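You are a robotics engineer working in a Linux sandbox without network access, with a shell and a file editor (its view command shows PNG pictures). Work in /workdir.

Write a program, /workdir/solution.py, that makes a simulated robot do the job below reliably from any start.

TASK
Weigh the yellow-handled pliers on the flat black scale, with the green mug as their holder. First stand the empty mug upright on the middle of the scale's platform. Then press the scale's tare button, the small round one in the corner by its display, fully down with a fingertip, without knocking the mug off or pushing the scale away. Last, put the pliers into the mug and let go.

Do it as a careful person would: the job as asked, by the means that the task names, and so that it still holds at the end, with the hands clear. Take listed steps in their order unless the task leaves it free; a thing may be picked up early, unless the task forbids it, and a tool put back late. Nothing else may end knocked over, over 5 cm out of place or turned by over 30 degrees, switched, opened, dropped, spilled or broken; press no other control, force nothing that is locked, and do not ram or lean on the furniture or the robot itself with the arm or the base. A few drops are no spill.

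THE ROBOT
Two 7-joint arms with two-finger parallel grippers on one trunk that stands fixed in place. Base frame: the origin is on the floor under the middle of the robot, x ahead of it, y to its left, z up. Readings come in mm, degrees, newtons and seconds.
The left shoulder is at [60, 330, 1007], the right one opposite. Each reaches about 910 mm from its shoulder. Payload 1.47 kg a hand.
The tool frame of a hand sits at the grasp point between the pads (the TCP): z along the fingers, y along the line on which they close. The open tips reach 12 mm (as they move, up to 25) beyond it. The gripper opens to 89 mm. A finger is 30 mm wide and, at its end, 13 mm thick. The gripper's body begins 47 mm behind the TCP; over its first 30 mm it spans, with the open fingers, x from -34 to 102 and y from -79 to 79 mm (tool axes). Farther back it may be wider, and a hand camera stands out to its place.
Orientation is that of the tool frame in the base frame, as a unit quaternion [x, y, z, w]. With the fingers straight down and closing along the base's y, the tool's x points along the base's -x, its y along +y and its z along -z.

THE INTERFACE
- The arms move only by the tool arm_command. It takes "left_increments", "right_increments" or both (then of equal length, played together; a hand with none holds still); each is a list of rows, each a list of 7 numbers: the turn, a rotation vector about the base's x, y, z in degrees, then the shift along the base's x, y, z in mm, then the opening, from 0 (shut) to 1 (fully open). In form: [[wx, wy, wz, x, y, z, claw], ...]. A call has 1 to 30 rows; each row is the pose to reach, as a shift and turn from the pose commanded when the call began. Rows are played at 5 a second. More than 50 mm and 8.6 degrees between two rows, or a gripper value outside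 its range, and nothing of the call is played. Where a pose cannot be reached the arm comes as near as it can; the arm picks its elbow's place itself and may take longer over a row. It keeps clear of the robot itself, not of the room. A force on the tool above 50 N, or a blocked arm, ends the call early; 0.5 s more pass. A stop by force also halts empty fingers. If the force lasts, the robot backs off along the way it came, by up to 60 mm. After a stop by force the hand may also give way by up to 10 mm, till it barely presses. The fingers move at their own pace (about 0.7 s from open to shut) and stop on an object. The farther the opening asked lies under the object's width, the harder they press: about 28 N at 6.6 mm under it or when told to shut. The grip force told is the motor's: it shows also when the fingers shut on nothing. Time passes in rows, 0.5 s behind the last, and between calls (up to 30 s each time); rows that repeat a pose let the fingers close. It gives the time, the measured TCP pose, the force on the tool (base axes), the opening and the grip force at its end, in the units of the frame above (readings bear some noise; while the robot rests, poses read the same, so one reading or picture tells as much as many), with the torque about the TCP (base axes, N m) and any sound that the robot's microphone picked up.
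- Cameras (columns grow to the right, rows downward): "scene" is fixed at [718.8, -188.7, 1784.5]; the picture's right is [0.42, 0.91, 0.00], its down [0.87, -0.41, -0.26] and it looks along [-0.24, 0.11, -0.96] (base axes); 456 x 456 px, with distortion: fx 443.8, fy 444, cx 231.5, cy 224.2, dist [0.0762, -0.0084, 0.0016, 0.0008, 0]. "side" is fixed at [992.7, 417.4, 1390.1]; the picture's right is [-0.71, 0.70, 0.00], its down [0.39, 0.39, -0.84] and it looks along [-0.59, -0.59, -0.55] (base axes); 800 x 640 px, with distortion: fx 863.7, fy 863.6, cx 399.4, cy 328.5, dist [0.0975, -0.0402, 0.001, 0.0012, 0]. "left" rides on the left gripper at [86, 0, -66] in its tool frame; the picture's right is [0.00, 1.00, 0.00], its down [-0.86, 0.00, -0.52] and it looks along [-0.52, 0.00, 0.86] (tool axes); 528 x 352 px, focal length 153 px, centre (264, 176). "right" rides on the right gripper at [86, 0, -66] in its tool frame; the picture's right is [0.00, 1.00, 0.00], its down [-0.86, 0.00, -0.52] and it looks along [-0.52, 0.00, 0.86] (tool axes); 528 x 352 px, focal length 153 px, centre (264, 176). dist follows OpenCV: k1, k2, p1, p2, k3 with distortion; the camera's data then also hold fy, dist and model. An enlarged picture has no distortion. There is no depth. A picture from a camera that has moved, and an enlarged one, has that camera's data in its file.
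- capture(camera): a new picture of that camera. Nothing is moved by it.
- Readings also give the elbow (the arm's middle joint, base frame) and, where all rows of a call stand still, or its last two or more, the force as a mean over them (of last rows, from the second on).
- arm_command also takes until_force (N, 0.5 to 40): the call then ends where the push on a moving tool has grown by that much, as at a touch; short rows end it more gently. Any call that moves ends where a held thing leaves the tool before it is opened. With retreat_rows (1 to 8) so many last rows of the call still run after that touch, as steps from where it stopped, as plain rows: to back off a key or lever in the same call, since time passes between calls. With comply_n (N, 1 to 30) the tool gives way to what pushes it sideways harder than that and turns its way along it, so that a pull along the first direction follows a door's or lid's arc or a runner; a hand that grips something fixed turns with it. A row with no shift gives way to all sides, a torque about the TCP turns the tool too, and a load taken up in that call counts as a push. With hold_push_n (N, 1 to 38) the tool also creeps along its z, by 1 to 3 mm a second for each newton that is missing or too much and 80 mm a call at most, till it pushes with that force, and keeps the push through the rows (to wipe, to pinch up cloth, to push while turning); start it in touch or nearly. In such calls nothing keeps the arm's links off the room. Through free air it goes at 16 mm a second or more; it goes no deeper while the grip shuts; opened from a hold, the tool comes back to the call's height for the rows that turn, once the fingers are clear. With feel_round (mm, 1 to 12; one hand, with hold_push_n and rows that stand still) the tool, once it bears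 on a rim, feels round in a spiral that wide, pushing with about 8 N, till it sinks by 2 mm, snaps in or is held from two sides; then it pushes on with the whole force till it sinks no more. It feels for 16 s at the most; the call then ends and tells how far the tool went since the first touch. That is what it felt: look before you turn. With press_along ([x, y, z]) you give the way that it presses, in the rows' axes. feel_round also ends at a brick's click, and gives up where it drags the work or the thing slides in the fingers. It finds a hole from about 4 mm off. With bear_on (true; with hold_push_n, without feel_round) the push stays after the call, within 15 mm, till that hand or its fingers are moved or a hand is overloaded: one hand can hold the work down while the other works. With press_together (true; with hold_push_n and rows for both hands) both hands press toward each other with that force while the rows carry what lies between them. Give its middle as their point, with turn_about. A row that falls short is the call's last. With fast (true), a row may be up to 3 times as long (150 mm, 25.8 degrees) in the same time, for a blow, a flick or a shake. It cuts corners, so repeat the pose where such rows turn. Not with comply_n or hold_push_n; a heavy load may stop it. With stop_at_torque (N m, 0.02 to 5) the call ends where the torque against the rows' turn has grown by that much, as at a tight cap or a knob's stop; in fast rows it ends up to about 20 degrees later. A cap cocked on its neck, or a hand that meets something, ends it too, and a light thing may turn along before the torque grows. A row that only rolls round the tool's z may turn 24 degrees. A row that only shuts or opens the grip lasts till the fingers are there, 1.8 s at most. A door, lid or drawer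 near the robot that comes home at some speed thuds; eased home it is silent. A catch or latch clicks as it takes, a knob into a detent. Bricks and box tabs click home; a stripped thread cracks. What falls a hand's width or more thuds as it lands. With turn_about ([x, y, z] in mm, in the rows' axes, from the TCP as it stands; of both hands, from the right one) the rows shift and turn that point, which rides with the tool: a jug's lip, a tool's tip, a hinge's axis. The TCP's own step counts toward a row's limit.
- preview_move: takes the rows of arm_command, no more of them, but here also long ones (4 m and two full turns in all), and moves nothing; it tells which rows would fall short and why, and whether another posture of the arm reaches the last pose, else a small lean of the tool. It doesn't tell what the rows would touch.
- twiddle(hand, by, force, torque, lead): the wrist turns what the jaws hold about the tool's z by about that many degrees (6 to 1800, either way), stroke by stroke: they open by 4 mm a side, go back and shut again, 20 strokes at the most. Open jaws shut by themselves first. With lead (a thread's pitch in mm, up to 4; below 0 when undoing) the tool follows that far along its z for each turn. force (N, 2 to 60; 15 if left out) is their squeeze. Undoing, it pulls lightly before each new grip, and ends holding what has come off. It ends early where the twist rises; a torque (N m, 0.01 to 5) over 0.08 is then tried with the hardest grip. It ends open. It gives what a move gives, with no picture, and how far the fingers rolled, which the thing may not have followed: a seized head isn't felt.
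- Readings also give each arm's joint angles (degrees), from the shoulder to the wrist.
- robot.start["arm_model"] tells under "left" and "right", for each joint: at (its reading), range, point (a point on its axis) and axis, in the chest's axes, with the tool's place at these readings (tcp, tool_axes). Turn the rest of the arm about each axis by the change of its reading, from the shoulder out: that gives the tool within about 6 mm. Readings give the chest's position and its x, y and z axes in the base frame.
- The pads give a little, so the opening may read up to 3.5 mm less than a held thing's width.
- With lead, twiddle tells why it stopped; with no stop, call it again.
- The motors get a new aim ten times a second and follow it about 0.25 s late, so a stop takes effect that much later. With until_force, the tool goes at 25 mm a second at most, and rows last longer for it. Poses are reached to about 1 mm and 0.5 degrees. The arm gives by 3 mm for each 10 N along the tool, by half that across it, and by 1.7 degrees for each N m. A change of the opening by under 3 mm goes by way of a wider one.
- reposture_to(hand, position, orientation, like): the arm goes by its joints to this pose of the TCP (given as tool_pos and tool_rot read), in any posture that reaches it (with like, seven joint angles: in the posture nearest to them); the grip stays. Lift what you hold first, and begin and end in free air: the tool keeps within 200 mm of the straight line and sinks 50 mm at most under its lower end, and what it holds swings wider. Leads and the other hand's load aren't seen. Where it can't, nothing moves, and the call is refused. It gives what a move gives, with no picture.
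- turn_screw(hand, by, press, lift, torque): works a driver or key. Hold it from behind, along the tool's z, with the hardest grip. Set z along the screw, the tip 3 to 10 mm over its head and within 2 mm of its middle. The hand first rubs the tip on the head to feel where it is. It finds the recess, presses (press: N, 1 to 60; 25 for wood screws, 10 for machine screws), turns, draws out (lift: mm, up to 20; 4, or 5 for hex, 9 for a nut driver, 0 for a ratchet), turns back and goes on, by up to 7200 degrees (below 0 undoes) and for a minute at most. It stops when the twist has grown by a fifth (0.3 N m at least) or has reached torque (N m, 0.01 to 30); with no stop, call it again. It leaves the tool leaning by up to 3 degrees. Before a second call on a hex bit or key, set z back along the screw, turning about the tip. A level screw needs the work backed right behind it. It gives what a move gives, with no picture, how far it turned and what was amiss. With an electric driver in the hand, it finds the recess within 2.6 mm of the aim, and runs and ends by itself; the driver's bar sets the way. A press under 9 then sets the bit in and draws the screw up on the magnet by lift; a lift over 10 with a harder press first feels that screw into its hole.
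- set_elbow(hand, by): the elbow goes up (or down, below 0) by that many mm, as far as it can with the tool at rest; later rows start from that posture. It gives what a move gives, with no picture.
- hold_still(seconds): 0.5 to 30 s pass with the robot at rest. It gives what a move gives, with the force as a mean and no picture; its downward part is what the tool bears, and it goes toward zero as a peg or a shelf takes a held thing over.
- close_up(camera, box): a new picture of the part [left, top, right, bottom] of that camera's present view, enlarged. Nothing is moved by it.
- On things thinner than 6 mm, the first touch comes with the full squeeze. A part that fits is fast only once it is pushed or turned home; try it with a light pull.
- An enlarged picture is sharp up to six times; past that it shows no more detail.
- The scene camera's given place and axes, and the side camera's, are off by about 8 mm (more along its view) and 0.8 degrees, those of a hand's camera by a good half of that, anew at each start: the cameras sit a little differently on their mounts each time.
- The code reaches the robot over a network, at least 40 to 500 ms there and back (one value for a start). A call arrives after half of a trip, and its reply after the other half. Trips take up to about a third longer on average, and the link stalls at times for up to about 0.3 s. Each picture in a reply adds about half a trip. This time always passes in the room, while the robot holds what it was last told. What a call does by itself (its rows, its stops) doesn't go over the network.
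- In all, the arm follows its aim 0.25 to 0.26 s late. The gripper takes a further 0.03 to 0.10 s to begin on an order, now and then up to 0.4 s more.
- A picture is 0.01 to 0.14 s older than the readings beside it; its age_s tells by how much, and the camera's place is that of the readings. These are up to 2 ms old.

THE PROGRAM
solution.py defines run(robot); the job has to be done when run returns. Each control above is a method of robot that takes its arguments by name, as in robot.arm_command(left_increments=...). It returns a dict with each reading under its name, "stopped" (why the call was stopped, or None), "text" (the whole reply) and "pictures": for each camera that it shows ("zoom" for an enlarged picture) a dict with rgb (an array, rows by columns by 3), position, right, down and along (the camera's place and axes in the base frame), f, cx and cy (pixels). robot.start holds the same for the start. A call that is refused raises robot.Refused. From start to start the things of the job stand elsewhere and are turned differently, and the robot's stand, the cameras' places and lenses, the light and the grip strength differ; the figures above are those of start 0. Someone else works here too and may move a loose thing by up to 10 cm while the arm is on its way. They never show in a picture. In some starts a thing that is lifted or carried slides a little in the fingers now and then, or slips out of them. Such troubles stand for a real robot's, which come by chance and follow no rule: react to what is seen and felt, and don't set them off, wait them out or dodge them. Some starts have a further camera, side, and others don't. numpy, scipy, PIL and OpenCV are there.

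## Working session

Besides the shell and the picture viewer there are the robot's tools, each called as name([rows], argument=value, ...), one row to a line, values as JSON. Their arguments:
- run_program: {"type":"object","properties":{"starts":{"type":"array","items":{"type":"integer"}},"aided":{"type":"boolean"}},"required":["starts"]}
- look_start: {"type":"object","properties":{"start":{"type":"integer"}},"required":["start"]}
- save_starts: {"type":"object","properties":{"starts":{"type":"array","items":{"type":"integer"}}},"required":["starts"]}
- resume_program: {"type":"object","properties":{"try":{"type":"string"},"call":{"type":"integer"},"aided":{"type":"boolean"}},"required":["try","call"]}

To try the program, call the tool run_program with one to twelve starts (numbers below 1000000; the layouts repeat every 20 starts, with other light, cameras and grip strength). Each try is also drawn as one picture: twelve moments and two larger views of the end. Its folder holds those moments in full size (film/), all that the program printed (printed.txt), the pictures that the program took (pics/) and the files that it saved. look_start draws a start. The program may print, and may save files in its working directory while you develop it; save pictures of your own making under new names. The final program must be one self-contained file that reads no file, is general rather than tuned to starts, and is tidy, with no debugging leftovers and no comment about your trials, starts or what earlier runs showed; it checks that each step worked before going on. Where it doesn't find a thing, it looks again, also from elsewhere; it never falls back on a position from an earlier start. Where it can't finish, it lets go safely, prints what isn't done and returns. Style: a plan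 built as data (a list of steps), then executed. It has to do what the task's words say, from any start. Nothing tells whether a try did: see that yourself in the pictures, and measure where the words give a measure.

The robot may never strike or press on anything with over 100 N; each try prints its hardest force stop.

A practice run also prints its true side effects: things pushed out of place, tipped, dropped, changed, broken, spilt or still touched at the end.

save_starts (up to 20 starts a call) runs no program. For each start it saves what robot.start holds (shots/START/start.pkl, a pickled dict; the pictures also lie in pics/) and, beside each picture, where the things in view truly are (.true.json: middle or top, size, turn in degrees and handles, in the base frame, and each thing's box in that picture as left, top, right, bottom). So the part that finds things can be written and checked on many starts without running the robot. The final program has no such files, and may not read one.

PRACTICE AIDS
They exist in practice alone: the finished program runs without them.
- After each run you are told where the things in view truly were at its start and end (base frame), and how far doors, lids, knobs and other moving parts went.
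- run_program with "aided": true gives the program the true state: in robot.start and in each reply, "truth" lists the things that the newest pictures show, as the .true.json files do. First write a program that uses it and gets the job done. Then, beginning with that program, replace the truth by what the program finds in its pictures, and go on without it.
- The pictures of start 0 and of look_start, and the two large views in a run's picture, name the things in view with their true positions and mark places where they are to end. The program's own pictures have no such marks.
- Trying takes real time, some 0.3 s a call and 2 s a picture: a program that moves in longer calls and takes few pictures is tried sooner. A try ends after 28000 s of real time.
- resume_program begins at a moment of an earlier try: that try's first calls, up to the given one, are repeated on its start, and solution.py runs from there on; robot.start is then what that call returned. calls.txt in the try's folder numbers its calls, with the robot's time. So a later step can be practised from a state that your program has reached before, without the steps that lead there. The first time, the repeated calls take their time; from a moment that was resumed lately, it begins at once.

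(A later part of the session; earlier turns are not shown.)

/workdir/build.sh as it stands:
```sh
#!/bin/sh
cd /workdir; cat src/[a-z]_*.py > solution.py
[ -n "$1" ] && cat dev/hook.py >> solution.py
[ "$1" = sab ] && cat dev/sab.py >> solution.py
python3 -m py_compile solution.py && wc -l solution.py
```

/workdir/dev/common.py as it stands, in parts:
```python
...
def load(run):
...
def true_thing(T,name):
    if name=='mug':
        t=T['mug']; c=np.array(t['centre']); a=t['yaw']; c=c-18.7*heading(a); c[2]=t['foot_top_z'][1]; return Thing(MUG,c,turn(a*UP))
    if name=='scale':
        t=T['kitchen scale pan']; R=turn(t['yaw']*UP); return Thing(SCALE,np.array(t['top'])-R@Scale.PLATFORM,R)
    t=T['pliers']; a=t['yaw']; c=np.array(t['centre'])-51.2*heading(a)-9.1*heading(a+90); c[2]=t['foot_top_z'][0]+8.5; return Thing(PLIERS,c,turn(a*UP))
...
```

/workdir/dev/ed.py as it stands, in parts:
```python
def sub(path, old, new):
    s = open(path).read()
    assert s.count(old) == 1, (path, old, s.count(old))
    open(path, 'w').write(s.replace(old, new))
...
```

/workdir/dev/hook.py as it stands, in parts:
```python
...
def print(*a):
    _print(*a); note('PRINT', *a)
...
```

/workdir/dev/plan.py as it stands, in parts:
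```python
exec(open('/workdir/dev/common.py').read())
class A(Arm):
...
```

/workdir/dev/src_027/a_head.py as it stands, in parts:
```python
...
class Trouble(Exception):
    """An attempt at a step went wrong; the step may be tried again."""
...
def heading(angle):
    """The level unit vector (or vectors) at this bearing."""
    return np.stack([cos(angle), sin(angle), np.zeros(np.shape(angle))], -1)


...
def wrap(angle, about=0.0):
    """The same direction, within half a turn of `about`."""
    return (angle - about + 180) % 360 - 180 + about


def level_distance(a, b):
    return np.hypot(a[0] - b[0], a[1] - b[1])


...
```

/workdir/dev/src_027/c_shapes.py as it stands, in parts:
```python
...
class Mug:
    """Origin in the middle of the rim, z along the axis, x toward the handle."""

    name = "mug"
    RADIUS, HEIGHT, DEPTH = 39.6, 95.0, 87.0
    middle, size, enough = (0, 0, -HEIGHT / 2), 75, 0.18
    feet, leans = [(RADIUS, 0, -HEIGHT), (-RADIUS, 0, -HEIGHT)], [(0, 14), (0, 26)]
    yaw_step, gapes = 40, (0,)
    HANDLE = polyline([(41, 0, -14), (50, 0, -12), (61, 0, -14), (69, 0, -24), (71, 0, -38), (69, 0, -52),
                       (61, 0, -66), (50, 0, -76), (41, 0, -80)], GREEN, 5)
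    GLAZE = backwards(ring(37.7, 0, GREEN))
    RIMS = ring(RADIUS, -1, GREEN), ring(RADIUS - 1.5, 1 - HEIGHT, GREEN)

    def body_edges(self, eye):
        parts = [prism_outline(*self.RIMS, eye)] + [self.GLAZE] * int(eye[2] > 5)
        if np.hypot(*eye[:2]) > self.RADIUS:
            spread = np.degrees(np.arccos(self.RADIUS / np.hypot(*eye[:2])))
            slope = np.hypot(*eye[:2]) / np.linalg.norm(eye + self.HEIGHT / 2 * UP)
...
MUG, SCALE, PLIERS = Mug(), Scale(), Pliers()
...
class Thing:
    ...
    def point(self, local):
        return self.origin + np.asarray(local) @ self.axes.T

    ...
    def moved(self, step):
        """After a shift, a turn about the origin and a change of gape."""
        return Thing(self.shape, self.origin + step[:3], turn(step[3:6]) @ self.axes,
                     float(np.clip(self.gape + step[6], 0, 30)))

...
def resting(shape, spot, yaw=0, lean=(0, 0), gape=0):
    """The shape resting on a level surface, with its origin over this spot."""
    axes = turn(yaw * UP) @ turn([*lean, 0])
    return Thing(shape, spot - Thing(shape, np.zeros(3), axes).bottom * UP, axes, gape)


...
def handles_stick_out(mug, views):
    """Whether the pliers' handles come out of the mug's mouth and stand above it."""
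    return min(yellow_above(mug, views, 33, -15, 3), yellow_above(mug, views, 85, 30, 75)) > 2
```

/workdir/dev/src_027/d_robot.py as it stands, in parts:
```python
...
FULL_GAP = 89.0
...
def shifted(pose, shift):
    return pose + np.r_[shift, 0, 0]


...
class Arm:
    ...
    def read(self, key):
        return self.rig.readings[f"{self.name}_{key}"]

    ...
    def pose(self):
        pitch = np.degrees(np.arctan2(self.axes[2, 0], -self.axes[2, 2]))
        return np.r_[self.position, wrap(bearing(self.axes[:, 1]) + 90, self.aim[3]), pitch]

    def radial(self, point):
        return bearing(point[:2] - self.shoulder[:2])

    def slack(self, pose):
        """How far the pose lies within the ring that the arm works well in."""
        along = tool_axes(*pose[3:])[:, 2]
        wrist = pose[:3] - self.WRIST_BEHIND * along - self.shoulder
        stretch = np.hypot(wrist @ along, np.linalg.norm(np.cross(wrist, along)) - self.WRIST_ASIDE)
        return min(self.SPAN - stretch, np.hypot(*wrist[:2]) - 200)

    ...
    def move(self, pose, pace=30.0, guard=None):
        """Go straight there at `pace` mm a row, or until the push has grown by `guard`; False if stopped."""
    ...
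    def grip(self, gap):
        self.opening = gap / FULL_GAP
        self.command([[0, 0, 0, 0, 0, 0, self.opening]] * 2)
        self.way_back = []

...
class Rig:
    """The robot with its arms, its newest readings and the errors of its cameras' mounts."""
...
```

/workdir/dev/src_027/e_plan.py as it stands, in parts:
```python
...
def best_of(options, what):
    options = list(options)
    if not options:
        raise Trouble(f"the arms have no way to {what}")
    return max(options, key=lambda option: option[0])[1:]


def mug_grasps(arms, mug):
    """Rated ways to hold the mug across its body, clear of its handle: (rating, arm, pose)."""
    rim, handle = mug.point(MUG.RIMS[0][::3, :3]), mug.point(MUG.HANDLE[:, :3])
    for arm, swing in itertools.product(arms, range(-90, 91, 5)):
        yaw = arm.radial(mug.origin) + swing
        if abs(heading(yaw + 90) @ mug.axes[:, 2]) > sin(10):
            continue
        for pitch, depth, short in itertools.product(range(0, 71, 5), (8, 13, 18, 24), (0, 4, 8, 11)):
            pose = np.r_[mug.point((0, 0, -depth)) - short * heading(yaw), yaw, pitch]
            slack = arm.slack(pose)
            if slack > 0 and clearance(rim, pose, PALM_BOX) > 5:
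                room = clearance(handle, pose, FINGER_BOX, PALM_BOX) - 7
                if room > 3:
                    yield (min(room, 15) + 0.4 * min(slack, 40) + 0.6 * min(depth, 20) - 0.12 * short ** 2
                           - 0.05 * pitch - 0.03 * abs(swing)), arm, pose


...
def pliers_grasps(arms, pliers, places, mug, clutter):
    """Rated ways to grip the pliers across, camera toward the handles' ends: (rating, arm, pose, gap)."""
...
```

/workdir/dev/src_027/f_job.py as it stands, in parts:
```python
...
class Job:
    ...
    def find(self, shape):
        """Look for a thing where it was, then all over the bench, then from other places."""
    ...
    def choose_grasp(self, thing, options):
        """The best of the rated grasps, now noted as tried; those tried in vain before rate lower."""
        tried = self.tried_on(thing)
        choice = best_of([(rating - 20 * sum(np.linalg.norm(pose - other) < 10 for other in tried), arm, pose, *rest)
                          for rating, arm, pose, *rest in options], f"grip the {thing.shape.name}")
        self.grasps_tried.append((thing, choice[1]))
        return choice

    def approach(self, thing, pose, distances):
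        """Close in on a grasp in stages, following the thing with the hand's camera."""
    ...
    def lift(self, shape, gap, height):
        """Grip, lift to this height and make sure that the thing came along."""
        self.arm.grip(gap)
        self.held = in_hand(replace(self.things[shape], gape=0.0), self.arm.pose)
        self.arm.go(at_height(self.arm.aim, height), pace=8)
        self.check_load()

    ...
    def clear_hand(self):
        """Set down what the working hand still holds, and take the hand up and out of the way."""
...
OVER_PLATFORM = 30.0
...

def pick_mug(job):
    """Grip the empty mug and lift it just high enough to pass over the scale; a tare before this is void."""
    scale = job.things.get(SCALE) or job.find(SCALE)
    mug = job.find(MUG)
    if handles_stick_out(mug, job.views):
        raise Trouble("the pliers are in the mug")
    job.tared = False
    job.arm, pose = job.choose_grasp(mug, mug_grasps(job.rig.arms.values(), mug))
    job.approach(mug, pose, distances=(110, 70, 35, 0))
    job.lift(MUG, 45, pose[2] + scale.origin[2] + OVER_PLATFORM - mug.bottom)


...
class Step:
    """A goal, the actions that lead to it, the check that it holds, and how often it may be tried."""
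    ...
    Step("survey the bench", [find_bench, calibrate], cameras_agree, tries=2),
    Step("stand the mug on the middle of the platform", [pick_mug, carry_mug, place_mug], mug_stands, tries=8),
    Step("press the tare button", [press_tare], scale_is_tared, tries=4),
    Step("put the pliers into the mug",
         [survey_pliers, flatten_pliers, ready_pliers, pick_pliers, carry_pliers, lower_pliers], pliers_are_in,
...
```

```bash
cd /workdir; cat dev/hook.py; cat dev/ed.py; cat dev/sab.py | head -80; ls runs | tail -30; ls runs/027_start5116; cat runs/027_start5116/printed.txt; cat runs/027_start5116/calls.txt | head -60
```

```text
# ================================================================ DEV HOOKS
import pickle, sys, time, traceback
np.set_printoptions(precision=1, suppress=True, linewidth=200)
LOG, TRUTH, LINES, SPENT = [], {}, [], {}
def note(*a):
    LINES.append(' '.join(str(x) for x in a))
_print = print
def print(*a):
    _print(*a); note('PRINT', *a)
def _truth(r):
    t = r.get('truth') or []
    if isinstance(t, dict): t = t['things']
    for x in t: TRUTH[x['name']] = x
def _true(shape):
    T = TRUTH
    try:
        if shape is MUG:
            t = T['mug']; c = np.array(t['centre']) - 18.7 * heading(t['yaw']); c[2] = t['foot_top_z'][1]; return c, t['yaw'], t['tilt']
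        if shape is SCALE:
            t = T['kitchen scale pan']; return np.array(t['top']) - turn(t['yaw'] * UP) @ Scale.PLATFORM, t['yaw'], 0
        t = T['pliers']; a = t['yaw']; c = np.array(t['centre']) - 51.2 * heading(a) - 9.1 * heading(a + 90); c[2] = t['foot_top_z'][0] + 8.5; return c, a, t['tilt']
    except KeyError: return None
def _cmp(th):
    s = '%s %s yaw %.0f tilt %.0f gape %.0f s %.2f' % (th.shape.name, th.origin, th.yaw, th.tilt, th.gape, th.support)
    t = _true(th.shape)
    if t: s += '  ERR %s a %.0f ttilt %s' % (th.origin - t[0], wrap(th.yaw - t[1]), t[2])
    return s
def _stack():
    return '/'.join(f.name for f in traceback.extract_stack()[:-2] if f.filename == __file__ or 'solution' in f.filename if not f.name.startswith('_') and f.name not in ('run', 'attempt', 'command', 'move', '<genexpr>', '<listcomp>', '<module>'))
_call = Rig.call
def _Call(self, control, **k):
    t0 = time.time(); r = _call(self, control, **k); _truth(r); SPENT[control] = SPENT.get(control, 0) + time.time() - t0
    if control == 'close_up':
        LOG.append(dict(cam=k['camera'], tag=_stack(), pic=r['pictures']['zoom'], truth=dict(TRUTH), time=self.readings['time'], fits=[],
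                        state={q: v for q, v in self.readings.items() if q not in ('pictures', 'text', 'truth', 'arm_model')}))
    elif control == 'capture': pass
    elif control != 'hold_still':
        a = self.arms[k.get('hand') or ('left' if 'left_increments' in k else 'right')]
        extra = [(q, r[q]) for q in r if q not in self.robot.start and 'joints allow' not in q and 'stopped' not in q and 'mean' not in q]
        note('  %6.1f' % r['time'], a.name[0], _stack(), a.pose, 'q', np.array(a.read('joint angles')).astype(int), 'E', np.array(a.read('elbow')).astype(int), 'F', a.read('ft_force'), 'gap', a.read('finger_gap'), a.read('finger_force'), (r['stopped'] or '')[:100], extra or '')
    else:
        note('   still', [(r.get(n + '_mean force'), r.get(n + '_moment')) for n in self.arms])
    return r
Rig.call = _Call
def _fit(views, th):
    for l in LOG[-len(views):]: l['fits'].append((th.shape.name, th.origin, th.axes, th.gape, th.support))
_sight = Job.recognise
def _Sight(self, thing, *a, **k):
    r = _sight(self, thing, *a, **k)
    note('SEE', len(LOG) - len(self.views), [v.camera[0] for v in self.views], _cmp(r) if r else 'NONE ' + thing.shape.name, *(FITS if len(FITS) > 2 else ())); FITS.clear()
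    if r: _fit(self.views, r)
    return r
Job.recognise = _Sight
_seat = Job.check_seat
def _Seat(self):
    before = self.held; _seat(self); th = carried(self.held, self.arm.pose); _fit(self.views, th)
    note('SEAT', len(LOG) - len(self.views), _cmp(th), 'shift', self.held.origin - before.origin, 'turn', Rotation.from_matrix(self.held.axes @ before.axes.T).as_rotvec(degrees=True))
Job.check_seat = _Seat
_fr = find_resting
def find_resting(shape, views, spot, reach, lean=(0, 0)):
    r = _fr(shape, views, spot, reach, lean); FITS.append('%d,%d:%.2f/%.0f' % (*lean, r.support, r.tilt)); return r
FITS = []
_ya = handles_stick_out
def handles_stick_out(mug, views):
    note('YELLOW', yellow_above(mug, views, 33, -15, 3), yellow_above(mug, views, 85, 30, 75)); return _ya(mug, views)
_rd = read_display
def read_display(scale, view):
    r = _rd(scale, view); note('DISPLAY', view.camera, r); return r
_init = Job.__init__
JOBS = []
RESUME_TARED = True
def _Init(self, robot):
    _init(self, robot); JOBS.append(self); _truth(robot.start)
Job.__init__ = _Init
_run = run
def run(robot):
    t0 = time.time()
    if robot.start['time'] > 1:
        robot.start.setdefault('arm_model', {'left': {'point': [[60.0, 330.0, 0.0], [60.0, 330.0, 0.0], [1.6, 415.2, 274.2], [41.0, 385.4, 291.8], [312.9, 172.1, 354.6], [312.9, 172.1, 354.6], [371.5, 123.8, 257.6]]}, 'right': {'point': [[60.0, -330.0, 0.0], [60.0, -330.0, 0.0], [7.0, -466.1, 254.0], [44.2, -437.3, 277.2], [301.0, -215.8, 368.5], [301.0, -215.8, 368.5], [355.8, -163.2, 271.5]]}})
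        robot.start['pictures'] = {c: robot.capture(camera=c)['pictures'][c] for c in CAMERAS}
        def centre(job):
            job.centre = np.array([610., -20, 800])
            for arm in job.rig.arms.values():
                job.arm = arm; arm.opening = 0.99; arm.grip(FULL_GAP); job.clear_hand()
        PLAN[0].actions[0] = centre
        def once(step, first):
            real = step.actions
            def go(job): step.actions = real; first(job)
            step.actions = [go]
        once(PLAN[1], lambda job: None)
        if RESUME_TARED: once(PLAN[2], lambda job: setattr(job, 'tared', True))
    try: _run(robot)
    except Exception:
        note(traceback.format_exc()); _print(traceback.format_exc()[-900:])
    j = JOBS[-1]
    note('bench', j.centre, 'misfit', getattr(j, 'misfit', None), j.rig.errors)
    _print('t=%.0f pics=%d real=%.0f' % (j.rig.readings['time'], len(LOG), time.time() - t0))
    for l in LOG:
        l['pic'] = dict(l['pic']); l['pic']['rgb'] = cv2.imencode('.jpg', l['pic']['rgb'], [cv2.IMWRITE_JPEG_QUALITY, 97, cv2.IMWRITE_JPEG_SAMPLING_FACTOR, cv2.IMWRITE_JPEG_SAMPLING_FACTOR_444])[1]
    LOG[-1].update(errors=j.rig.errors, bench=j.centre[2])
    pickle.dump(LOG, open('log.pkl', 'wb')); open('trace.txt', 'w').write('\n'.join(LINES) + '\n')
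def sub(path, old, new):
    s = open(path).read()
    assert s.count(old) == 1, (path, old, s.count(old))
    open(path, 'w').write(s.replace(old, new))
A, B, C, D, E, F = ('/workdir/src/%s.py' % n for n in ('a_head', 'b_view', 'c_shapes', 'd_robot', 'e_plan', 'f_job'))

# ================================================================ SABOTAGE
RNG = np.random.default_rng()
SAB = dict(mug=None, pliers=RNG.choice([0, 0, 1, 3, 3]), frac=RNG.uniform(0.15, 1), leg=0)
_move = Arm.move
def _Move(self, pose, pace=30.0, guard=None):
    job, st, at = JOBS[-1], _stack(), None
    path = np.linspace(self.aim, pose, 60)
    if 'carry_mug' in st and SAB['mug']:
        for p in path:
            out = np.abs(job.things[SCALE].local(carried(job.held, p).point((0, 0, -95))))[:2] - SCALE.HALF_SIZE
            if out.max() < SAB['mug']: at = p; _print('SAB mug %.0f' % SAB['mug']); SAB['mug'] = None; break
    if 'carry_pliers' in st and SAB['pliers'] is not None and (np.abs(pose - self.aim).max() > 20):
        SAB['leg'] += 1 + (SAB['leg'] == 2)
        if SAB['leg'] > SAB['pliers']:
            if SAB['pliers'] == 0:
                roll = TRUTH['duct tape roll']['centre']
                at = min(path, key=lambda p: level_distance(carried(job.held, p).point((20, 0, 0)), roll))
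                at = shifted(at, np.r_[(np.array(roll) - carried(job.held, at).point((RNG.uniform(-10, 110), 0, 0)))[:2] * RNG.uniform(0.3, 0.8), 0])
            else: at = path[int(59 * SAB['frac'])]
            _print('SAB pliers', SAB['pliers'], '%.2f' % SAB['frac']); SAB['pliers'] = None
    if at is None: return _move(self, pose, pace, guard)
    _move(self, at, pace, guard)
    keep = self.opening
    self.grip(min(89, self.read('finger_gap') + 9)); self.rig.call('hold_still', seconds=1); self.opening = min(keep, 0.3)
    self.rig.readings.update({'stopped': 'sabotage', self.name + '_finger_force': 0})
    return False
Arm.move = _Move
024_start3017
024_start3018
024_start3033
024_start3035
024_start3038
025_start4000
025_start4001
025_start4002
025_start4003
025_start4004
025_start4005
025_start4008
025_start4011
025_start4013
025_start4014
025_start4033
025_start4053
026_start4014
027_start5106
027_start5107
027_start5109
027_start5110
027_start5112
027_start5113
027_start5115
027_start5116
027_start5117
027_start5118
027_start5119
027_start5138
calls.txt
film
film.png
pics
printed.txt
solution.py
stand the mug on the middle of the platform: the mug can't be seen at the expected place
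stand the mug on the middle of the platform: the arms have no way to grip the mug
stand the mug on the middle of the platform: the arms have no way to grip the mug
stand the mug on the middle of the platform: the arms have no way to grip the mug
stand the mug on the middle of the platform: the arms have no way to grip the mug
stand the mug on the middle of the platform: the arms have no way to grip the mug
stand the mug on the middle of the platform: the arms have no way to grip the mug
stand the mug on the middle of the platform: the arms have no way to grip the mug
Not done: stand the mug on the middle of the platform; press the tare button; put the pliers into the mug
1 0.2 s capture
2 0.7 s capture
3 1.1 s capture
4 1.9 s close_up
5 4.0 s reposture_to
6 4.3 s close_up
7 6.9 s reposture_to
8 7.2 s close_up
9 10.1 s reposture_to
10 10.4 s close_up
11 10.9 s close_up
12 13.5 s reposture_to
13 13.8 s close_up
14 16.3 s reposture_to
15 16.6 s close_up
16 19.6 s reposture_to
17 19.9 s close_up
18 20.3 s close_up
19 23.6 s close_up
20 24.1 s close_up
21 24.7 s close_up
22 25.3 s close_up
23 25.8 s close_up
24 26.2 s close_up
25 27.1 s close_up
26 27.6 s close_up
27 28.0 s close_up
28 28.5 s close_up
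29 28.9 s close_up
30 29.4 s close_up
31 36.9 s reposture_to
32 39.0 s arm_command
33 39.3 s close_up
34 39.8 s close_up
35 42.1 s arm_command
36 44.0 s arm_command
37 47.5 s reposture_to
38 47.9 s close_up
39 48.3 s close_up
40 48.7 s close_up
41 51.8 s close_up
42 52.2 s close_up
43 52.6 s close_up
44 55.3 s close_up
45 55.8 s close_up
46 56.2 s close_up
47 56.7 s close_up
48 57.1 s close_up
49 57.5 s close_up
50 60.3 s close_up
51 60.7 s close_up
52 61.1 s close_up
53 65.0 s close_up
54 65.4 s close_up
55 65.8 s close_up
56 68.9 s close_up
57 69.3 s close_up
58 69.8 s close_up
59 72.3 s close_up
60 72.8 s close_up
```

```bash
cd /workdir; cat dev/common.py; ls shots | head -50; cat dev/holds.py; ls shots/0 shots/0/pics; cat shots/16/pics/*scene*.true.json | head -80
```

```text
import sys,pickle,glob,os,time,json
exec(''.join(open(f).read() for f in sorted(glob.glob('/workdir/src/[a-z]_*.py'))))
np.set_printoptions(precision=1,suppress=True,linewidth=200)
Z=np.zeros(6)
def load(run):
    L=pickle.load(open(f'/workdir/runs/{run}/log.pkl','rb')); f=f'/workdir/runs/{run}/cal.pkl'
    f=f'/workdir/dev/cal_{run}.pkl'
    for l in L:
        if l['pic']['rgb'].ndim<3: l['pic']['rgb']=cv2.imdecode(l['pic']['rgb'],1)
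    if 'errors' in L[-1]: err,h=L[-1]['errors'],L[-1]['bench']
    elif os.path.exists(f): err,h=pickle.load(open(f,'rb'))
    else:
        T=L[0]['truth']; mid=(np.array(T['mug']['centre'])+T['pliers']['centre']+T['kitchen scale pan']['top'])/3; mid[2]=800
        t=time.time(); V=[View(l['cam'],l['pic'],Z) for l in L if l['tag']=='cal' and l['cam']!='side' and l['pic']['f']!=L[0]['pic']['f'] and l['pic']['f']>153]
        pairs=match_texture(V,mid,350); err,h,mis=adjust_cameras(pairs,800); print(run,len(V),len(pairs),'h %.2f'%h,'mis %.2f'%mis,time.time()-t)
        pickle.dump((err,h),open(f,'wb'))
    for l in L:
        if l['cam']!='side': l['view']=View(l['cam'],l['pic'],err[l['cam']])
    return L
def plane(view,o,u,v,hu,hv,res,grid=10):
    U,V=np.meshgrid(np.arange(-hu,hu,res),-np.arange(-hv,hv,res))
    P=np.array(o)+U[...,None]*u+V[...,None]*v
    im=cv2.remap(view.rgb,view.project(P).astype('f4'),None,cv2.INTER_CUBIC)[:,:,::-1].copy()
    if grid:
        k=int(round(grid/res)); im[int(round(hv/res))%k::k,::5]=(255,0,255); im[::5,int(round(hu/res))%k::k]=(255,0,255)
        im[int(round(hv/res)),::2]=(0,0,255); im[::2,int(round(hu/res))]=(0,0,255)
    return im
def true_thing(T,name):
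    if name=='mug':
        t=T['mug']; c=np.array(t['centre']); a=t['yaw']; c=c-18.7*heading(a); c[2]=t['foot_top_z'][1]; return Thing(MUG,c,turn(a*UP))
    if name=='scale':
        t=T['kitchen scale pan']; R=turn(t['yaw']*UP); return Thing(SCALE,np.array(t['top'])-R@Scale.PLATFORM,R)
    t=T['pliers']; a=t['yaw']; c=np.array(t['centre'])-51.2*heading(a)-9.1*heading(a+90); c[2]=t['foot_top_z'][0]+8.5; return Thing(PLIERS,c,turn(a*UP))
def draw(view,*things,k=1):
    im=cv2.resize(view.rgb[:,:,::-1],None,fx=k,fy=k,interpolation=cv2.INTER_CUBIC).copy()
    for th in things:
        P,_,ch=th.edges(view)
        for u,c in zip((view.project(P)+.5)*k-.5,ch): cv2.circle(im,(int(round(u[0])),int(round(u[1]))),1,[(0,0,255),(255,0,255),(255,255,0)][c],-1)
    return im
def tile(ims,ncol,H=None,out='/workdir/dev/t.png'):
    H=H or max(i.shape[0] for i in ims)
    ims=[cv2.resize(i,(int(i.shape[1]*H/i.shape[0]),H),interpolation=cv2.INTER_AREA) for i in ims]
    rows=[np.hstack(ims[k:k+ncol]) for k in range(0,len(ims),ncol)]; W=max(r.shape[1] for r in rows)
    cv2.imwrite(out,np.vstack([np.pad(r,((0,0),(0,W-r.shape[1]),(0,0))) for r in rows]))
def diff(f,t): return '%5.1f %5.1f %5.1f a%6.1f g%4.1f s%.2f'%(*(f.origin-t.origin),wrap(f.yaw-t.yaw),f.gape,f.support)
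0
1
10
11
12
13
14
15
16
17
18
19
2
3
4
5
6
7
8
9
import re,glob,sys
for d in sorted(glob.glob('runs/*/trace.txt')):
    run=d.split('/')[1]
    if not any(run.startswith(p) for p in sys.argv[1:]): continue
    out=[];cur=None
    for l in open(d):
        m=re.match(r'\s+([\d.]+) (\w) (\S+) \[([^\]]*)\].*gap ([\d.]+) ([\d.]+)',l)
        if m:
            t=float(m[1]);tag=m[3]
            if tag.endswith('lift/grip'): cur=dict(t=t,what=tag[5:8],f=m[6],seat=[],gap=float(m[5]));continue
            if cur:
                if float(m[6])<8 and 'let_go' not in tag: out.append('%s LOST@%.0fs(%s)'%(cur['what'],t-cur['t'],tag.split('/')[0][:5]));cur=None
                elif 'let_go' in tag: out.append('%s %s %s'%(cur['what'],'ok' if 'clear' not in tag else 'PUT',','.join(cur['seat'])));cur=None
        elif l.startswith('SEAT') and cur:
            m=re.search(r'shift \[([^\]]*)\] turn \[([^\]]*)\]',l)
            import numpy as np
            s,tn=(np.linalg.norm([float(x) for x in g.split()]) for g in m.groups())
            cur['seat'].append('%.0f/%.0f'%(s,tn))
    print(run,' | '.join(out))
shots/0:
pics
start.pkl

shots/0/pics:
000_left.json
000_left.png
000_left.true.json
000_right.json
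000_right.png
000_right.true.json
000_scene.json
000_scene.png
000_scene.true.json
000_side.json
000_side.png
000_side.true.json
{"time_s": 0.0, "things": [{"name": "mug", "centre": [841.0, -52.0, 847.0], "size": [116.0, 78.0, 95.0], "yaw": -85.0, "tilt": 0, "foot_top_z": [800.0, 895.0], "handles": [[846.0, -105.0, 855.0]], "box": [229, 350, 289, 396]}, {"name": "kitchen scale pan", "top": [580.0, 68.0, 818.0], "size": [146.0, 140.0], "yaw": 0.0}, {"name": "kitchen scale tare button", "centre": [635.0, -36.0, 819.0], "handles": [[635.0, -36.0, 821.0]], "moves": "slides", "axis": [0.0, 0.0, -1.0], "now": -0.0, "shut_open": [0.0, 2.0], "box": [261, 267, 269, 275]}, {"name": "pliers", "centre": [615.0, -352.0, 808.0], "size": [163.0, 40.0, 17.0], "yaw": -14.0, "tilt": 0, "foot_top_z": [800.0, 817.0], "box": [112, 223, 136, 297]}, {"name": "duct tape roll", "centre": [532.0, -174.0, 825.0], "size": [97.0, 97.0, 50.0], "yaw": -52.0, "tilt": 0, "foot_top_z": [800.0, 850.0], "box": [181, 199, 226, 247]}, {"name": "kitchen scale", "centre": [580.0, 50.0, 809.0], "size": [170.0, 220.0, 18.0], "yaw": 0.0, "tilt": 0, "foot_top_z": [800.0, 818.0], "box": [254, 210, 356, 288]}]}
```

```bash
cd /workdir; cat > dev/reach.py <<'EOF'
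exec(open('/workdir/dev/common.py').read())
class R:  # fake
    def __init__(s,st): s.start=st
rng=np.random.default_rng(0)
for n in range(20):
    st=pickle.load(open(f'shots/{n}/start.pkl','rb')); rig=Rig(R(st))
    T={}
    for f in glob.glob(f'shots/{n}/pics/*.true.json'):
        for t in json.load(open(f))['things']: T[t['name']]=t
    mug,pl,sc=(true_thing(T,k) for k in ('mug','pliers','scale'))
    arms=list(rig.arms.values())
    dm=min(level_distance(mug.origin,a.shoulder) for a in arms)
    dp=min(level_distance(pl.point((85,0,0)),a.shoulder) for a in arms)
    ds=min(level_distance(sc.point(SCALE.PLATFORM),a.shoulder) for a in arms)
    class C:
        def under_fingers(s,*a): return 0
        def at(s,*a): return 0
    onscale=resting(MUG,sc.point(SCALE.PLATFORM))
    bad=badp=0;N=24
    for k in range(N):
        d=95*heading(k*360/N)
        if dm>780: bad+= next(mug_grasps(arms,replace(mug,origin=mug.origin+d)),None) is None
        badp+= next(pliers_grasps(arms,replace(pl,origin=pl.origin+d),PLIERS.SQUEEZES+PLIERS.HOLDS,onscale,C()),None) is None
    print(n,'sh',arms[0].shoulder,'mug',mug.origin,'%.0f'%mug.yaw,'d %.0f'%dm,'bad',bad,'| pliers',pl.origin,'%.0f'%pl.yaw,'d %.0f'%dp,'bad',badp,'| scale d %.0f'%ds)
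EOF
python3 dev/reach.py
```

```text
0 sh [  60.3  330.  1006.9] mug [778.3  27.9 895. ] -127 d 779 bad 0 | pliers [ 605.  -354.1  808.5] 172 d 461 bad 0 | scale d 582
1 sh [  59.9  330.  1006.9] mug [755.1  53.5 895. ] 42 d 748 bad 0 | pliers [ 557.6 -307.8  808.5] 29 d 576 bad 0 | scale d 562
2 sh [  60.1  330.  1007. ] mug [852.3   7.3 895. ] 88 d 855 bad 6 | pliers [ 544.6 -263.1  808.5] 8 d 574 bad 0 | scale d 561
3 sh [  60.1  329.9 1006.8] mug [733.3  15.7 895. ] 1 d 743 bad 0 | pliers [ 604.5 -288.1  808.5] 146 d 483 bad 0 | scale d 561
4 sh [  60.1  330.  1007.2] mug [758.9  90.3 895. ] -41 d 739 bad 0 | pliers [ 598.6 -174.4  808.5] -121 d 502 bad 0 | scale d 545
5 sh [  60.1  330.  1007.1] mug [772.4 -13.5 895. ] 82 d 780 bad 0 | pliers [ 528.1 -305.9  808.5] 2 d 554 bad 0 | scale d 582
6 sh [  60.   329.9 1006.9] mug [875.3  26.5 895. ] 69 d 870 bad 7 | pliers [ 483.6 -216.5  808.5] -37 d 496 bad 0 | scale d 545
7 sh [  60.1  329.8 1007. ] mug [870.1  61.9 895. ] -32 d 853 bad 7 | pliers [ 531.8 -288.5  808.5] 5 d 559 bad 0 | scale d 544
8 sh [  60.   329.9 1007.2] mug [813.1  14.7 895. ] 139 d 816 bad 1 | pliers [ 598.6 -224.4  808.5] -121 d 496 bad 0 | scale d 562
9 sh [  60.   330.  1007.2] mug [864.5  92.7 895. ] -159 d 839 bad 6 | pliers [ 518.8 -269.1  808.5] 0 d 547 bad 0 | scale d 545
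10 sh [  59.8  329.9 1007. ] mug [751.7   4.6 895. ] -83 d 765 bad 0 | pliers [ 570.9 -267.2  808.5] 173 d 433 bad 0 | scale d 562
11 sh [  60.  330. 1007.] mug [752.9  69.2 895. ] 15 d 740 bad 0 | pliers [ 650.2 -215.3  808.5] -87 d 595 bad 0 | scale d 562
12 sh [  60.   329.9 1007.1] mug [869.5  21.1 895. ] 132 d 866 bad 8 | pliers [ 532.2 -270.9  808.5] 10 d 561 bad 0 | scale d 562
13 sh [  60.   329.9 1006.9] mug [615.5 618.1 895. ] -76 d 626 bad 0 | pliers [636.4 190.8 808.5] -151 d 533 bad 0 | scale d 328
14 sh [  60.   329.9 1006.9] mug [886.7 -52.  895. ] -177 d 872 bad 8 | pliers [ 628.1 -291.   808.5] -165 d 486 bad 0 | scale d 582
15 sh [  60.  330. 1007.] mug [797.2  15.7 895. ] 157 d 801 bad 0 | pliers [ 482.9 -283.1  808.5] -21 d 503 bad 0 | scale d 562
16 sh [  60.   330.2 1006.9] mug [839.4 -33.4 895. ] -85 d 834 bad 5 | pliers [ 563.1 -348.4  808.5] -14 d 587 bad 0 | scale d 582
17 sh [  60.1  330.  1007.1] mug [826.3  25.  895. ] 3 d 825 bad 2 | pliers [ 597.1 -248.7  808.5] -141 d 472 bad 0 | scale d 561
18 sh [  60.2  329.9 1007. ] mug [833.8 -25.5 895. ] 118 d 832 bad 5 | pliers [ 613.2 -223.5  808.5] -175 d 479 bad 0 | scale d 561
19 sh [  60.   330.1 1006.9] mug [769.9 -13.5 895. ] -163 d 777 bad 0 | pliers [ 664.  -249.8  808.5] 169 d 530 bad 0 | scale d 562
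```

```bash
cd /workdir; cat > dev/moved.py <<'EOF'
import re,glob,numpy as np
seen=set()
for d in sorted(glob.glob('runs/*/trace.txt')):
    run=d.split('/')[1]; st=run.split('start')[-1]
    first={};done=set();out=[]
    for l in open(d):
        if 'pick_mug/lift' in l: done.add('mug')
        if 'pliers/lift' in l or 'ready_pliers/grip' in l: done.add('pliers')
        m=re.match(r'SEE \d+ \[[^\]]*\] (\w+) \[([^\]]*)\] yaw (\S+)',l)
        if m and m[1] not in done:
            p=np.array([float(x) for x in m[2].split()]); y=float(m[3])
            if m[1] not in first: first[m[1]]=(p,y)
            elif np.linalg.norm((p-first[m[1]][0])[:2])>15:
                q=first[m[1]][0]; dist=lambda p:min(np.hypot(p[0]-60,p[1]-s) for s in(330,-330))
                out.append('%s by %.0f dir %.0f turn %.0f d %.0f->%.0f'%(m[1],np.linalg.norm((p-q)[:2]),np.degrees(np.arctan2(*(p-q)[1::-1])),(y-first[m[1]][1]+180)%360-180,dist(q),dist(p))); done.add(m[1])
    if st not in seen and out: print(run,out)
    seen.add(st)
print(len(seen))
EOF
python3 dev/moved.py
```

```text
009_start12 ['mug by 56 dir 120 turn 4 d 866->824']
009_start18 ['pliers by 87 dir -109 turn -9 d 565->527']
009_start23 ['pliers by 31 dir -117 turn 10 d 546->531']
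009_start34 ['pliers by 43 dir -176 turn -25 d 570->527']
009_start8 ['mug by 89 dir 24 turn 3 d 816->880']
013_start43 ['mug by 74 dir 55 turn 3 d 742->759']
013_start46 ['pliers by 23 dir 116 turn 23 d 441->437']
014_start102 ['pliers by 21 dir 148 turn 21 d 489->473']
015_start57 ['mug by 82 dir 150 turn 4 d 826->745']
018_start515 ['pliers by 27 dir 89 turn 14 d 424->428']
020_start2003 ['mug by 62 dir -17 turn 0 d 744->803']
020_start2008 ['mug by 83 dir 48 turn 2 d 816->847']
024_start3007 ['pliers by 45 dir 128 turn 25 d 473->450']
024_start3013 ['mug by 85 dir 65 turn 1 d 625->695']
024_start3015 ['mug by 62 dir -8 turn -5 d 799->859']
025_start4003 ['mug by 83 dir -12 turn -2 d 742->822']
025_start4005 ['mug by 67 dir 150 turn 5 d 780->724']
025_start4008 ['mug by 69 dir 123 turn 1 d 817->761']
025_start4011 ['pliers by 83 dir 179 turn 25 d 601->520']
025_start4014 ['pliers by 45 dir 165 turn -24 d 570->528']
105
```

```bash
cd /workdir; python3 - <<'EOF'
exec(open('/workdir/dev/ed.py').read())
sub(C, '''    """Origin in the middle of the rim, z along the axis, x toward the handle."""
''', '''    """Origin in the middle of the rim, z along the axis, x toward the handle.

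    HOLDS are the distances short of its axis to carry it by, PINCHES those at which only the fingertips get it.
    """
''')
sub(C, '''    yaw_step, gapes = 40, (0,)
''', '''    yaw_step, gapes = 40, (0,)
    HOLDS, PINCHES = (0, 4, 8, 11), range(15, 46, 3)
''')
sub(E, '''def mug_grasps(arms, mug):''', '''def mug_grasps(arms, mug, places):''')
sub(E, '''(8, 13, 18, 24), (0, 4, 8, 11)):''', '''(8, 13, 18, 24), places):''')
sub(F, '''def pick_mug(job):
    """Grip the empty mug and lift it just high enough to pass over the scale; a tare before this is void."""
    scale = job.things.get(SCALE) or job.find(SCALE)
    mug = job.find(MUG)
    if handles_stick_out(mug, job.views):
        raise Trouble("the pliers are in the mug")
    job.tared = False
    job.arm, pose = job.choose_grasp(mug, mug_grasps(job.rig.arms.values(), mug))
    job.approach(mug, pose, distances=(110, 70, 35, 0))
    job.lift(MUG, 45, pose[2] + scale.origin[2] + OVER_PLATFORM - mug.bottom)
''', '''def survey_mug(job):
    """Find the scale and the mug, which has to be empty; a tare before this is void."""
    if SCALE not in job.things:
        job.find(SCALE)
    if handles_stick_out(job.find(MUG), job.views):
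        raise Trouble("the pliers are in the mug")
    job.tared = False


def straddle_mug(job, places):
    """Bring the open fingers to both sides of the mug, at the best of these places."""
    mug = job.things[MUG]
    job.arm, pose = job.choose_grasp(mug, mug_grasps(job.rig.arms.values(), mug, places))
    job.approach(mug, pose, distances=(110, 70, 35, 0))


def fetch_mug(job):
    """If it stands too far out to be held across its middle, draw it nearer with the fingertips."""
    if not any(mug_grasps(job.rig.arms.values(), job.things[MUG], MUG.HOLDS)):
        straddle_mug(job, MUG.PINCHES)
        job.arm.grip(45)
        job.arm.move(shifted(job.arm.aim, -65 * heading(job.arm.aim[3])), pace=5, guard=8)
        job.arm.grip(FULL_GAP)
        job.clear_hand()
        job.find(MUG)


def pick_mug(job):
    """Grip it and lift it just high enough to pass over the scale."""
    straddle_mug(job, MUG.HOLDS)
    job.lift(MUG, 45, job.arm.aim[2] + job.things[SCALE].origin[2] + OVER_PLATFORM - job.things[MUG].bottom)
''')
sub(F, '''    Step("stand the mug on the middle of the platform", [pick_mug, carry_mug, place_mug], mug_stands, tries=8),
''', '''    Step("stand the mug on the middle of the platform",
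         [survey_mug, fetch_mug, pick_mug, carry_mug, place_mug], mug_stands, tries=8),
''')
EOF
cat > dev/reach2.py <<'EOF'
exec(open('/workdir/dev/common.py').read())
from multiprocessing import Pool
class R:
    def __init__(s,st): s.start=st
def one(n):
    rng=np.random.default_rng(n)
    st=pickle.load(open(f'shots/{n}/start.pkl','rb')); rig=Rig(R(st))
    T={}
    for f in glob.glob(f'shots/{n}/pics/*.true.json'):
        for t in json.load(open(f))['things']: T[t['name']]=t
    mug=true_thing(T,'mug'); arms=list(rig.arms.values()); out=[]
    for k in range(60):
        m=mug.moved(np.r_[rng.uniform(50,100)*heading(k*6),0,0,rng.uniform(-5,5),0])
        d=min(level_distance(m.origin,a.shoulder) for a in arms)
        if d>860 and not any(mug_grasps(arms,m,MUG.HOLDS)):
            g=list(mug_grasps(arms,m,MUG.PINCHES))
            near=[(int(level_distance(m.origin,a.shoulder)),int(wrap(m.yaw-a.radial(m.origin)-180))) for a in arms]
            if g:
                a,p=best_of(g,''); out.append((near,a.name[0],int(level_distance(p,m.origin)),int(p[4]),int(m.origin[2]-p[2]),int(a.slack(p))))
            else: out.append((near,None))
    return out
with Pool(8) as P: res=P.map(one,range(20))
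tot=ok=0
for n,r in enumerate(res):
    for x in r: print(n,x); tot+=1; ok+=x[1] is not None
print(tot,ok,'of',1200)
EOF
nproc; time python3 dev/reach2.py
```

```text
2
2 ([(914, -73), (919, -115)], 'r', 20, 65, 13, 0)
2 ([(936, -76), (948, -117)], 'l', 39, 70, 8, 0)
2 ([(922, -70), (939, -111)], 'l', 30, 70, 24, 0)
2 ([(901, -76), (920, -119)], 'l', 18, 70, 18, 0)
2 ([(900, -71), (924, -113)], 'l', 17, 70, 8, 1)
2 ([(905, -77), (938, -119)], 'l', 18, 70, 8, 4)
2 ([(895, -72), (931, -114)], 'l', 17, 70, 8, 7)
2 ([(888, -72), (928, -115)], 'l', 14, 70, 13, 1)
2 ([(893, -73), (951, -115)], 'l', 18, 70, 13, 8)
2 ([(928, -68), (912, -110)], 'r', 14, 70, 13, 0)
2 ([(950, -66), (935, -107)], 'r', 36, 65, 8, 0)
2 ([(943, -75), (936, -116)], 'r', 38, 65, 24, 0)
2 ([(950, -70), (948, -111)], None)
6 ([(942, -93), (961, -134)], 'l', 45, 65, 18, 0)
6 ([(931, -93), (955, -134)], 'l', 33, 65, 8, 0)
6 ([(955, -92), (987, -132)], None)
6 ([(936, -95), (973, -135)], 'l', 38, 65, 18, 0)
6 ([(931, -97), (974, -138)], 'l', 32, 65, 8, 0)
6 ([(904, -89), (942, -131)], 'l', 14, 70, 24, 0)
6 ([(915, -92), (977, -133)], 'l', 17, 70, 13, 0)
6 ([(929, -87), (918, -129)], 'r', 20, 65, 18, 0)
6 ([(940, -93), (929, -134)], 'r', 29, 65, 8, 0)
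6 ([(948, -85), (939, -126)], 'r', 41, 65, 18, 0)
6 ([(929, -85), (931, -127)], 'l', 30, 65, 8, 0)
6 ([(925, -89), (932, -131)], 'l', 27, 70, 8, 0)
6 ([(928, -86), (938, -127)], 'l', 29, 70, 8, 0)
6 ([(945, -88), (958, -128)], None)
7 ([(930, 168), (973, 128)], 'l', 33, 65, 18, 0)
7 ([(934, 161), (983, 121)], 'l', 36, 65, 8, 0)
7 ([(921, 162), (989, 122)], 'l', 23, 65, 18, 0)
7 ([(928, 171), (912, 129)], 'r', 15, 65, 18, 0)
7 ([(912, 169), (915, 126)], 'l', 14, 65, 24, 0)
7 ([(935, 167), (930, 126)], 'r', 33, 65, 18, 0)
7 ([(926, 170), (932, 128)], 'l', 29, 65, 24, 0)
7 ([(917, 167), (933, 126)], 'l', 20, 65, 24, 0)
7 ([(939, 171), (952, 130)], 'l', 42, 65, 18, 0)
7 ([(910, 170), (938, 129)], 'l', 15, 65, 24, 1)
7 ([(943, 162), (973, 121)], 'l', 45, 65, 13, 0)
7 ([(922, 168), (960, 127)], 'l', 24, 65, 13, 0)
9 ([(928, 33), (992, -6)], 'l', 30, 70, 8, 0)
9 ([(913, 38), (983, -2)], 'l', 14, 65, 8, 0)
9 ([(915, 39), (991, -1)], 'l', 18, 70, 8, 1)
9 ([(916, 38), (1000, -1)], 'l', 20, 65, 13, 0)
9 ([(909, 39), (938, -2)], 'l', 15, 60, 8, 1)
9 ([(911, 39), (950, -2)], 'l', 14, 65, 8, 0)
9 ([(916, 40), (959, 0)], 'l', 17, 70, 8, 0)
9 ([(938, 40), (980, 0)], 'l', 45, 70, 13, 0)
9 ([(913, 41), (967, 0)], 'l', 18, 65, 8, 2)
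12 ([(925, -24), (940, -65)], 'l', 27, 65, 13, 0)
12 ([(919, -32), (939, -73)], 'l', 21, 70, 8, 0)
12 ([(923, -32), (948, -73)], 'l', 26, 70, 18, 0)
12 ([(932, -34), (965, -74)], 'l', 35, 70, 13, 0)
12 ([(936, -27), (977, -67)], 'l', 39, 70, 13, 0)
12 ([(940, -23), (897, -65)], 'r', 24, 70, 13, 9)
12 ([(942, -26), (906, -68)], 'r', 24, 70, 18, 0)
12 ([(917, -28), (902, -71)], 'r', 17, 70, 8, 0)
12 ([(913, -30), (904, -72)], 'l', 14, 65, 8, 0)
12 ([(951, -21), (930, -62)], 'r', 35, 70, 13, 0)
12 ([(918, -24), (915, -66)], 'l', 20, 65, 18, 0)
12 ([(955, -25), (944, -65)], None)
12 ([(941, -27), (940, -68)], 'r', 41, 70, 8, 0)
12 ([(950, -30), (952, -71)], None)
12 ([(951, -31), (959, -71)], None)
14 ([(994, 24), (959, -15)], None)
14 ([(984, 28), (955, -10)], None)
14 ([(977, 25), (953, -14)], None)
14 ([(977, 26), (960, -13)], None)
14 ([(960, 25), (945, -15)], None)
14 ([(963, 19), (958, -20)], None)
14 ([(953, 25), (951, -14)], None)
14 ([(940, 23), (936, -17)], 'r', 38, 65, 13, 0)
14 ([(930, 25), (926, -15)], 'r', 26, 65, 8, 0)
14 ([(934, 19), (954, -21)], 'l', 36, 70, 8, 0)
14 ([(920, 27), (928, -14)], 'l', 21, 65, 8, 0)
14 ([(912, 22), (926, -19)], 'l', 15, 60, 8, 0)
14 ([(1002, 31), (916, -8)], 'r', 17, 65, 8, 0)
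14 ([(979, 25), (914, -15)], 'r', 17, 60, 13, 0)
14 ([(981, 28), (920, -11)], 'r', 24, 60, 13, 0)
14 ([(965, 32), (913, -8)], 'r', 17, 60, 13, 0)
14 ([(984, 23), (933, -17)], 'r', 35, 65, 18, 0)
14 ([(993, 31), (945, -8)], None)
14 ([(958, 28), (918, -12)], 'r', 20, 65, 13, 0)
16 ([(931, 117), (907, 75)], 'r', 17, 70, 8, 1)
16 ([(926, 112), (914, 70)], 'r', 23, 70, 13, 0)
16 ([(930, 119), (927, 78)], 'r', 30, 70, 8, 0)
16 ([(948, 117), (911, 75)], 'r', 20, 70, 8, 0)
16 ([(924, 118), (894, 76)], 'r', 14, 70, 8, 5)
17 ([(911, -160), (929, 157)], 'l', 14, 65, 24, 1)
18 ([(915, -36), (897, -79)], 'r', 15, 70, 18, 2)
18 ([(932, -40), (928, -81)], 'r', 29, 70, 8, 0)
18 ([(913, -40), (913, -82)], 'l', 18, 65, 13, 1)
91 77 of 1200
real	4m15.458s
user	8m8.663s
sys	0m0.198s
```

```bash
cd /workdir; ./build.sh dev
```

```text
1443 solution.py
```

run_program(starts=[5116])

```text
start 5116: the program ran to its end; ended at 216 s after 136 calls; force stops 0; side effects: none; picture: runs/028_start5116/film.png
truly, at the start (base frame, mm): mug middle [841.0, -52.0, 847.0], turned -85.0 degrees; kitchen scale pan top [580.0, 68.0, 818.0], turned 0.0 degrees; kitchen scale tare button middle [635.0, -36.0, 819.0], slid to -0.0 (shut 0.0, open 2.0); pliers middle [615.0, -352.0, 808.0], turned -14.0 degrees; duct tape roll middle [532.0, -174.0, 825.0], turned -52.0 degrees; kitchen scale middle [580.0, 50.0, 809.0], turned 0.0 degrees
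truly, at the end (base frame, mm): mug middle [572.0, 52.0, 865.0], turned -116.0 degrees; kitchen scale pan top [580.0, 68.0, 818.0], turned 0.0 degrees; kitchen scale tare button middle [635.0, -36.0, 819.0], slid to -0.0 (shut 0.0, open 2.0); pliers middle [581.0, 80.0, 900.0], turned 38.0 degrees; roller wheel middle [558.0, -439.0, 816.0], turned to -0.2 degrees (shut 0.0, open 360.0); seam roller middle [519.0, -501.0, 812.0], turned -122.0 degrees; pliers handle middle [600.0, 62.0, 908.0], turned to 1.9 degrees (shut 0.0, open 28.0); duct tape roll middle [532.0, -174.0, 825.0], turned -52.0 degrees; tape release button middle [596.0, -582.0, 817.0], slid to -0.0 (shut 0.0, open 3.0); tape measure middle [573.0, -609.0, 817.0], turned -21.0 degrees; tape strip middle [699.0, -460.0, 800.0], turned -86.0 degrees; measuring tape middle [610.0, -651.0, 817.0], slid to 44.0 (shut 0.0, open 50.0); kitchen scale middle [580.0, 50.0, 809.0], turned 0.0 degrees; pencil middle [325.0, -655.0, 804.0], turned -98.0 degrees; measuring tape middle [657.0, -669.0, 817.0], slid to 50.0 (shut 0.0, open 50.0)
truly, parts that move: kitchen scale tare button slides from 0 (shut) to 2 (open) mm: -0 at the start, -0 to 2 on the way, -0 at the end; pliers handle turns from 0 (shut) to 28 (open) degrees: 0 at the start, 0 to 1.9 on the way, 1.9 at the end; roller wheel turns from 0 (shut) to 360 (open) degrees: -0.2 at the start, -0.2 to -0.2 on the way, -0.2 at the end; tape release button slides from 0 (shut) to 3 (open) mm: -0 at the start, -0 to -0 on the way, -0 at the end; measuring tape slides from 0 (shut) to 50 (open) mm: 44 at the start, 44 to 50 on the way, 50 at the end
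Done.
t=211 pics=71 real=314
```

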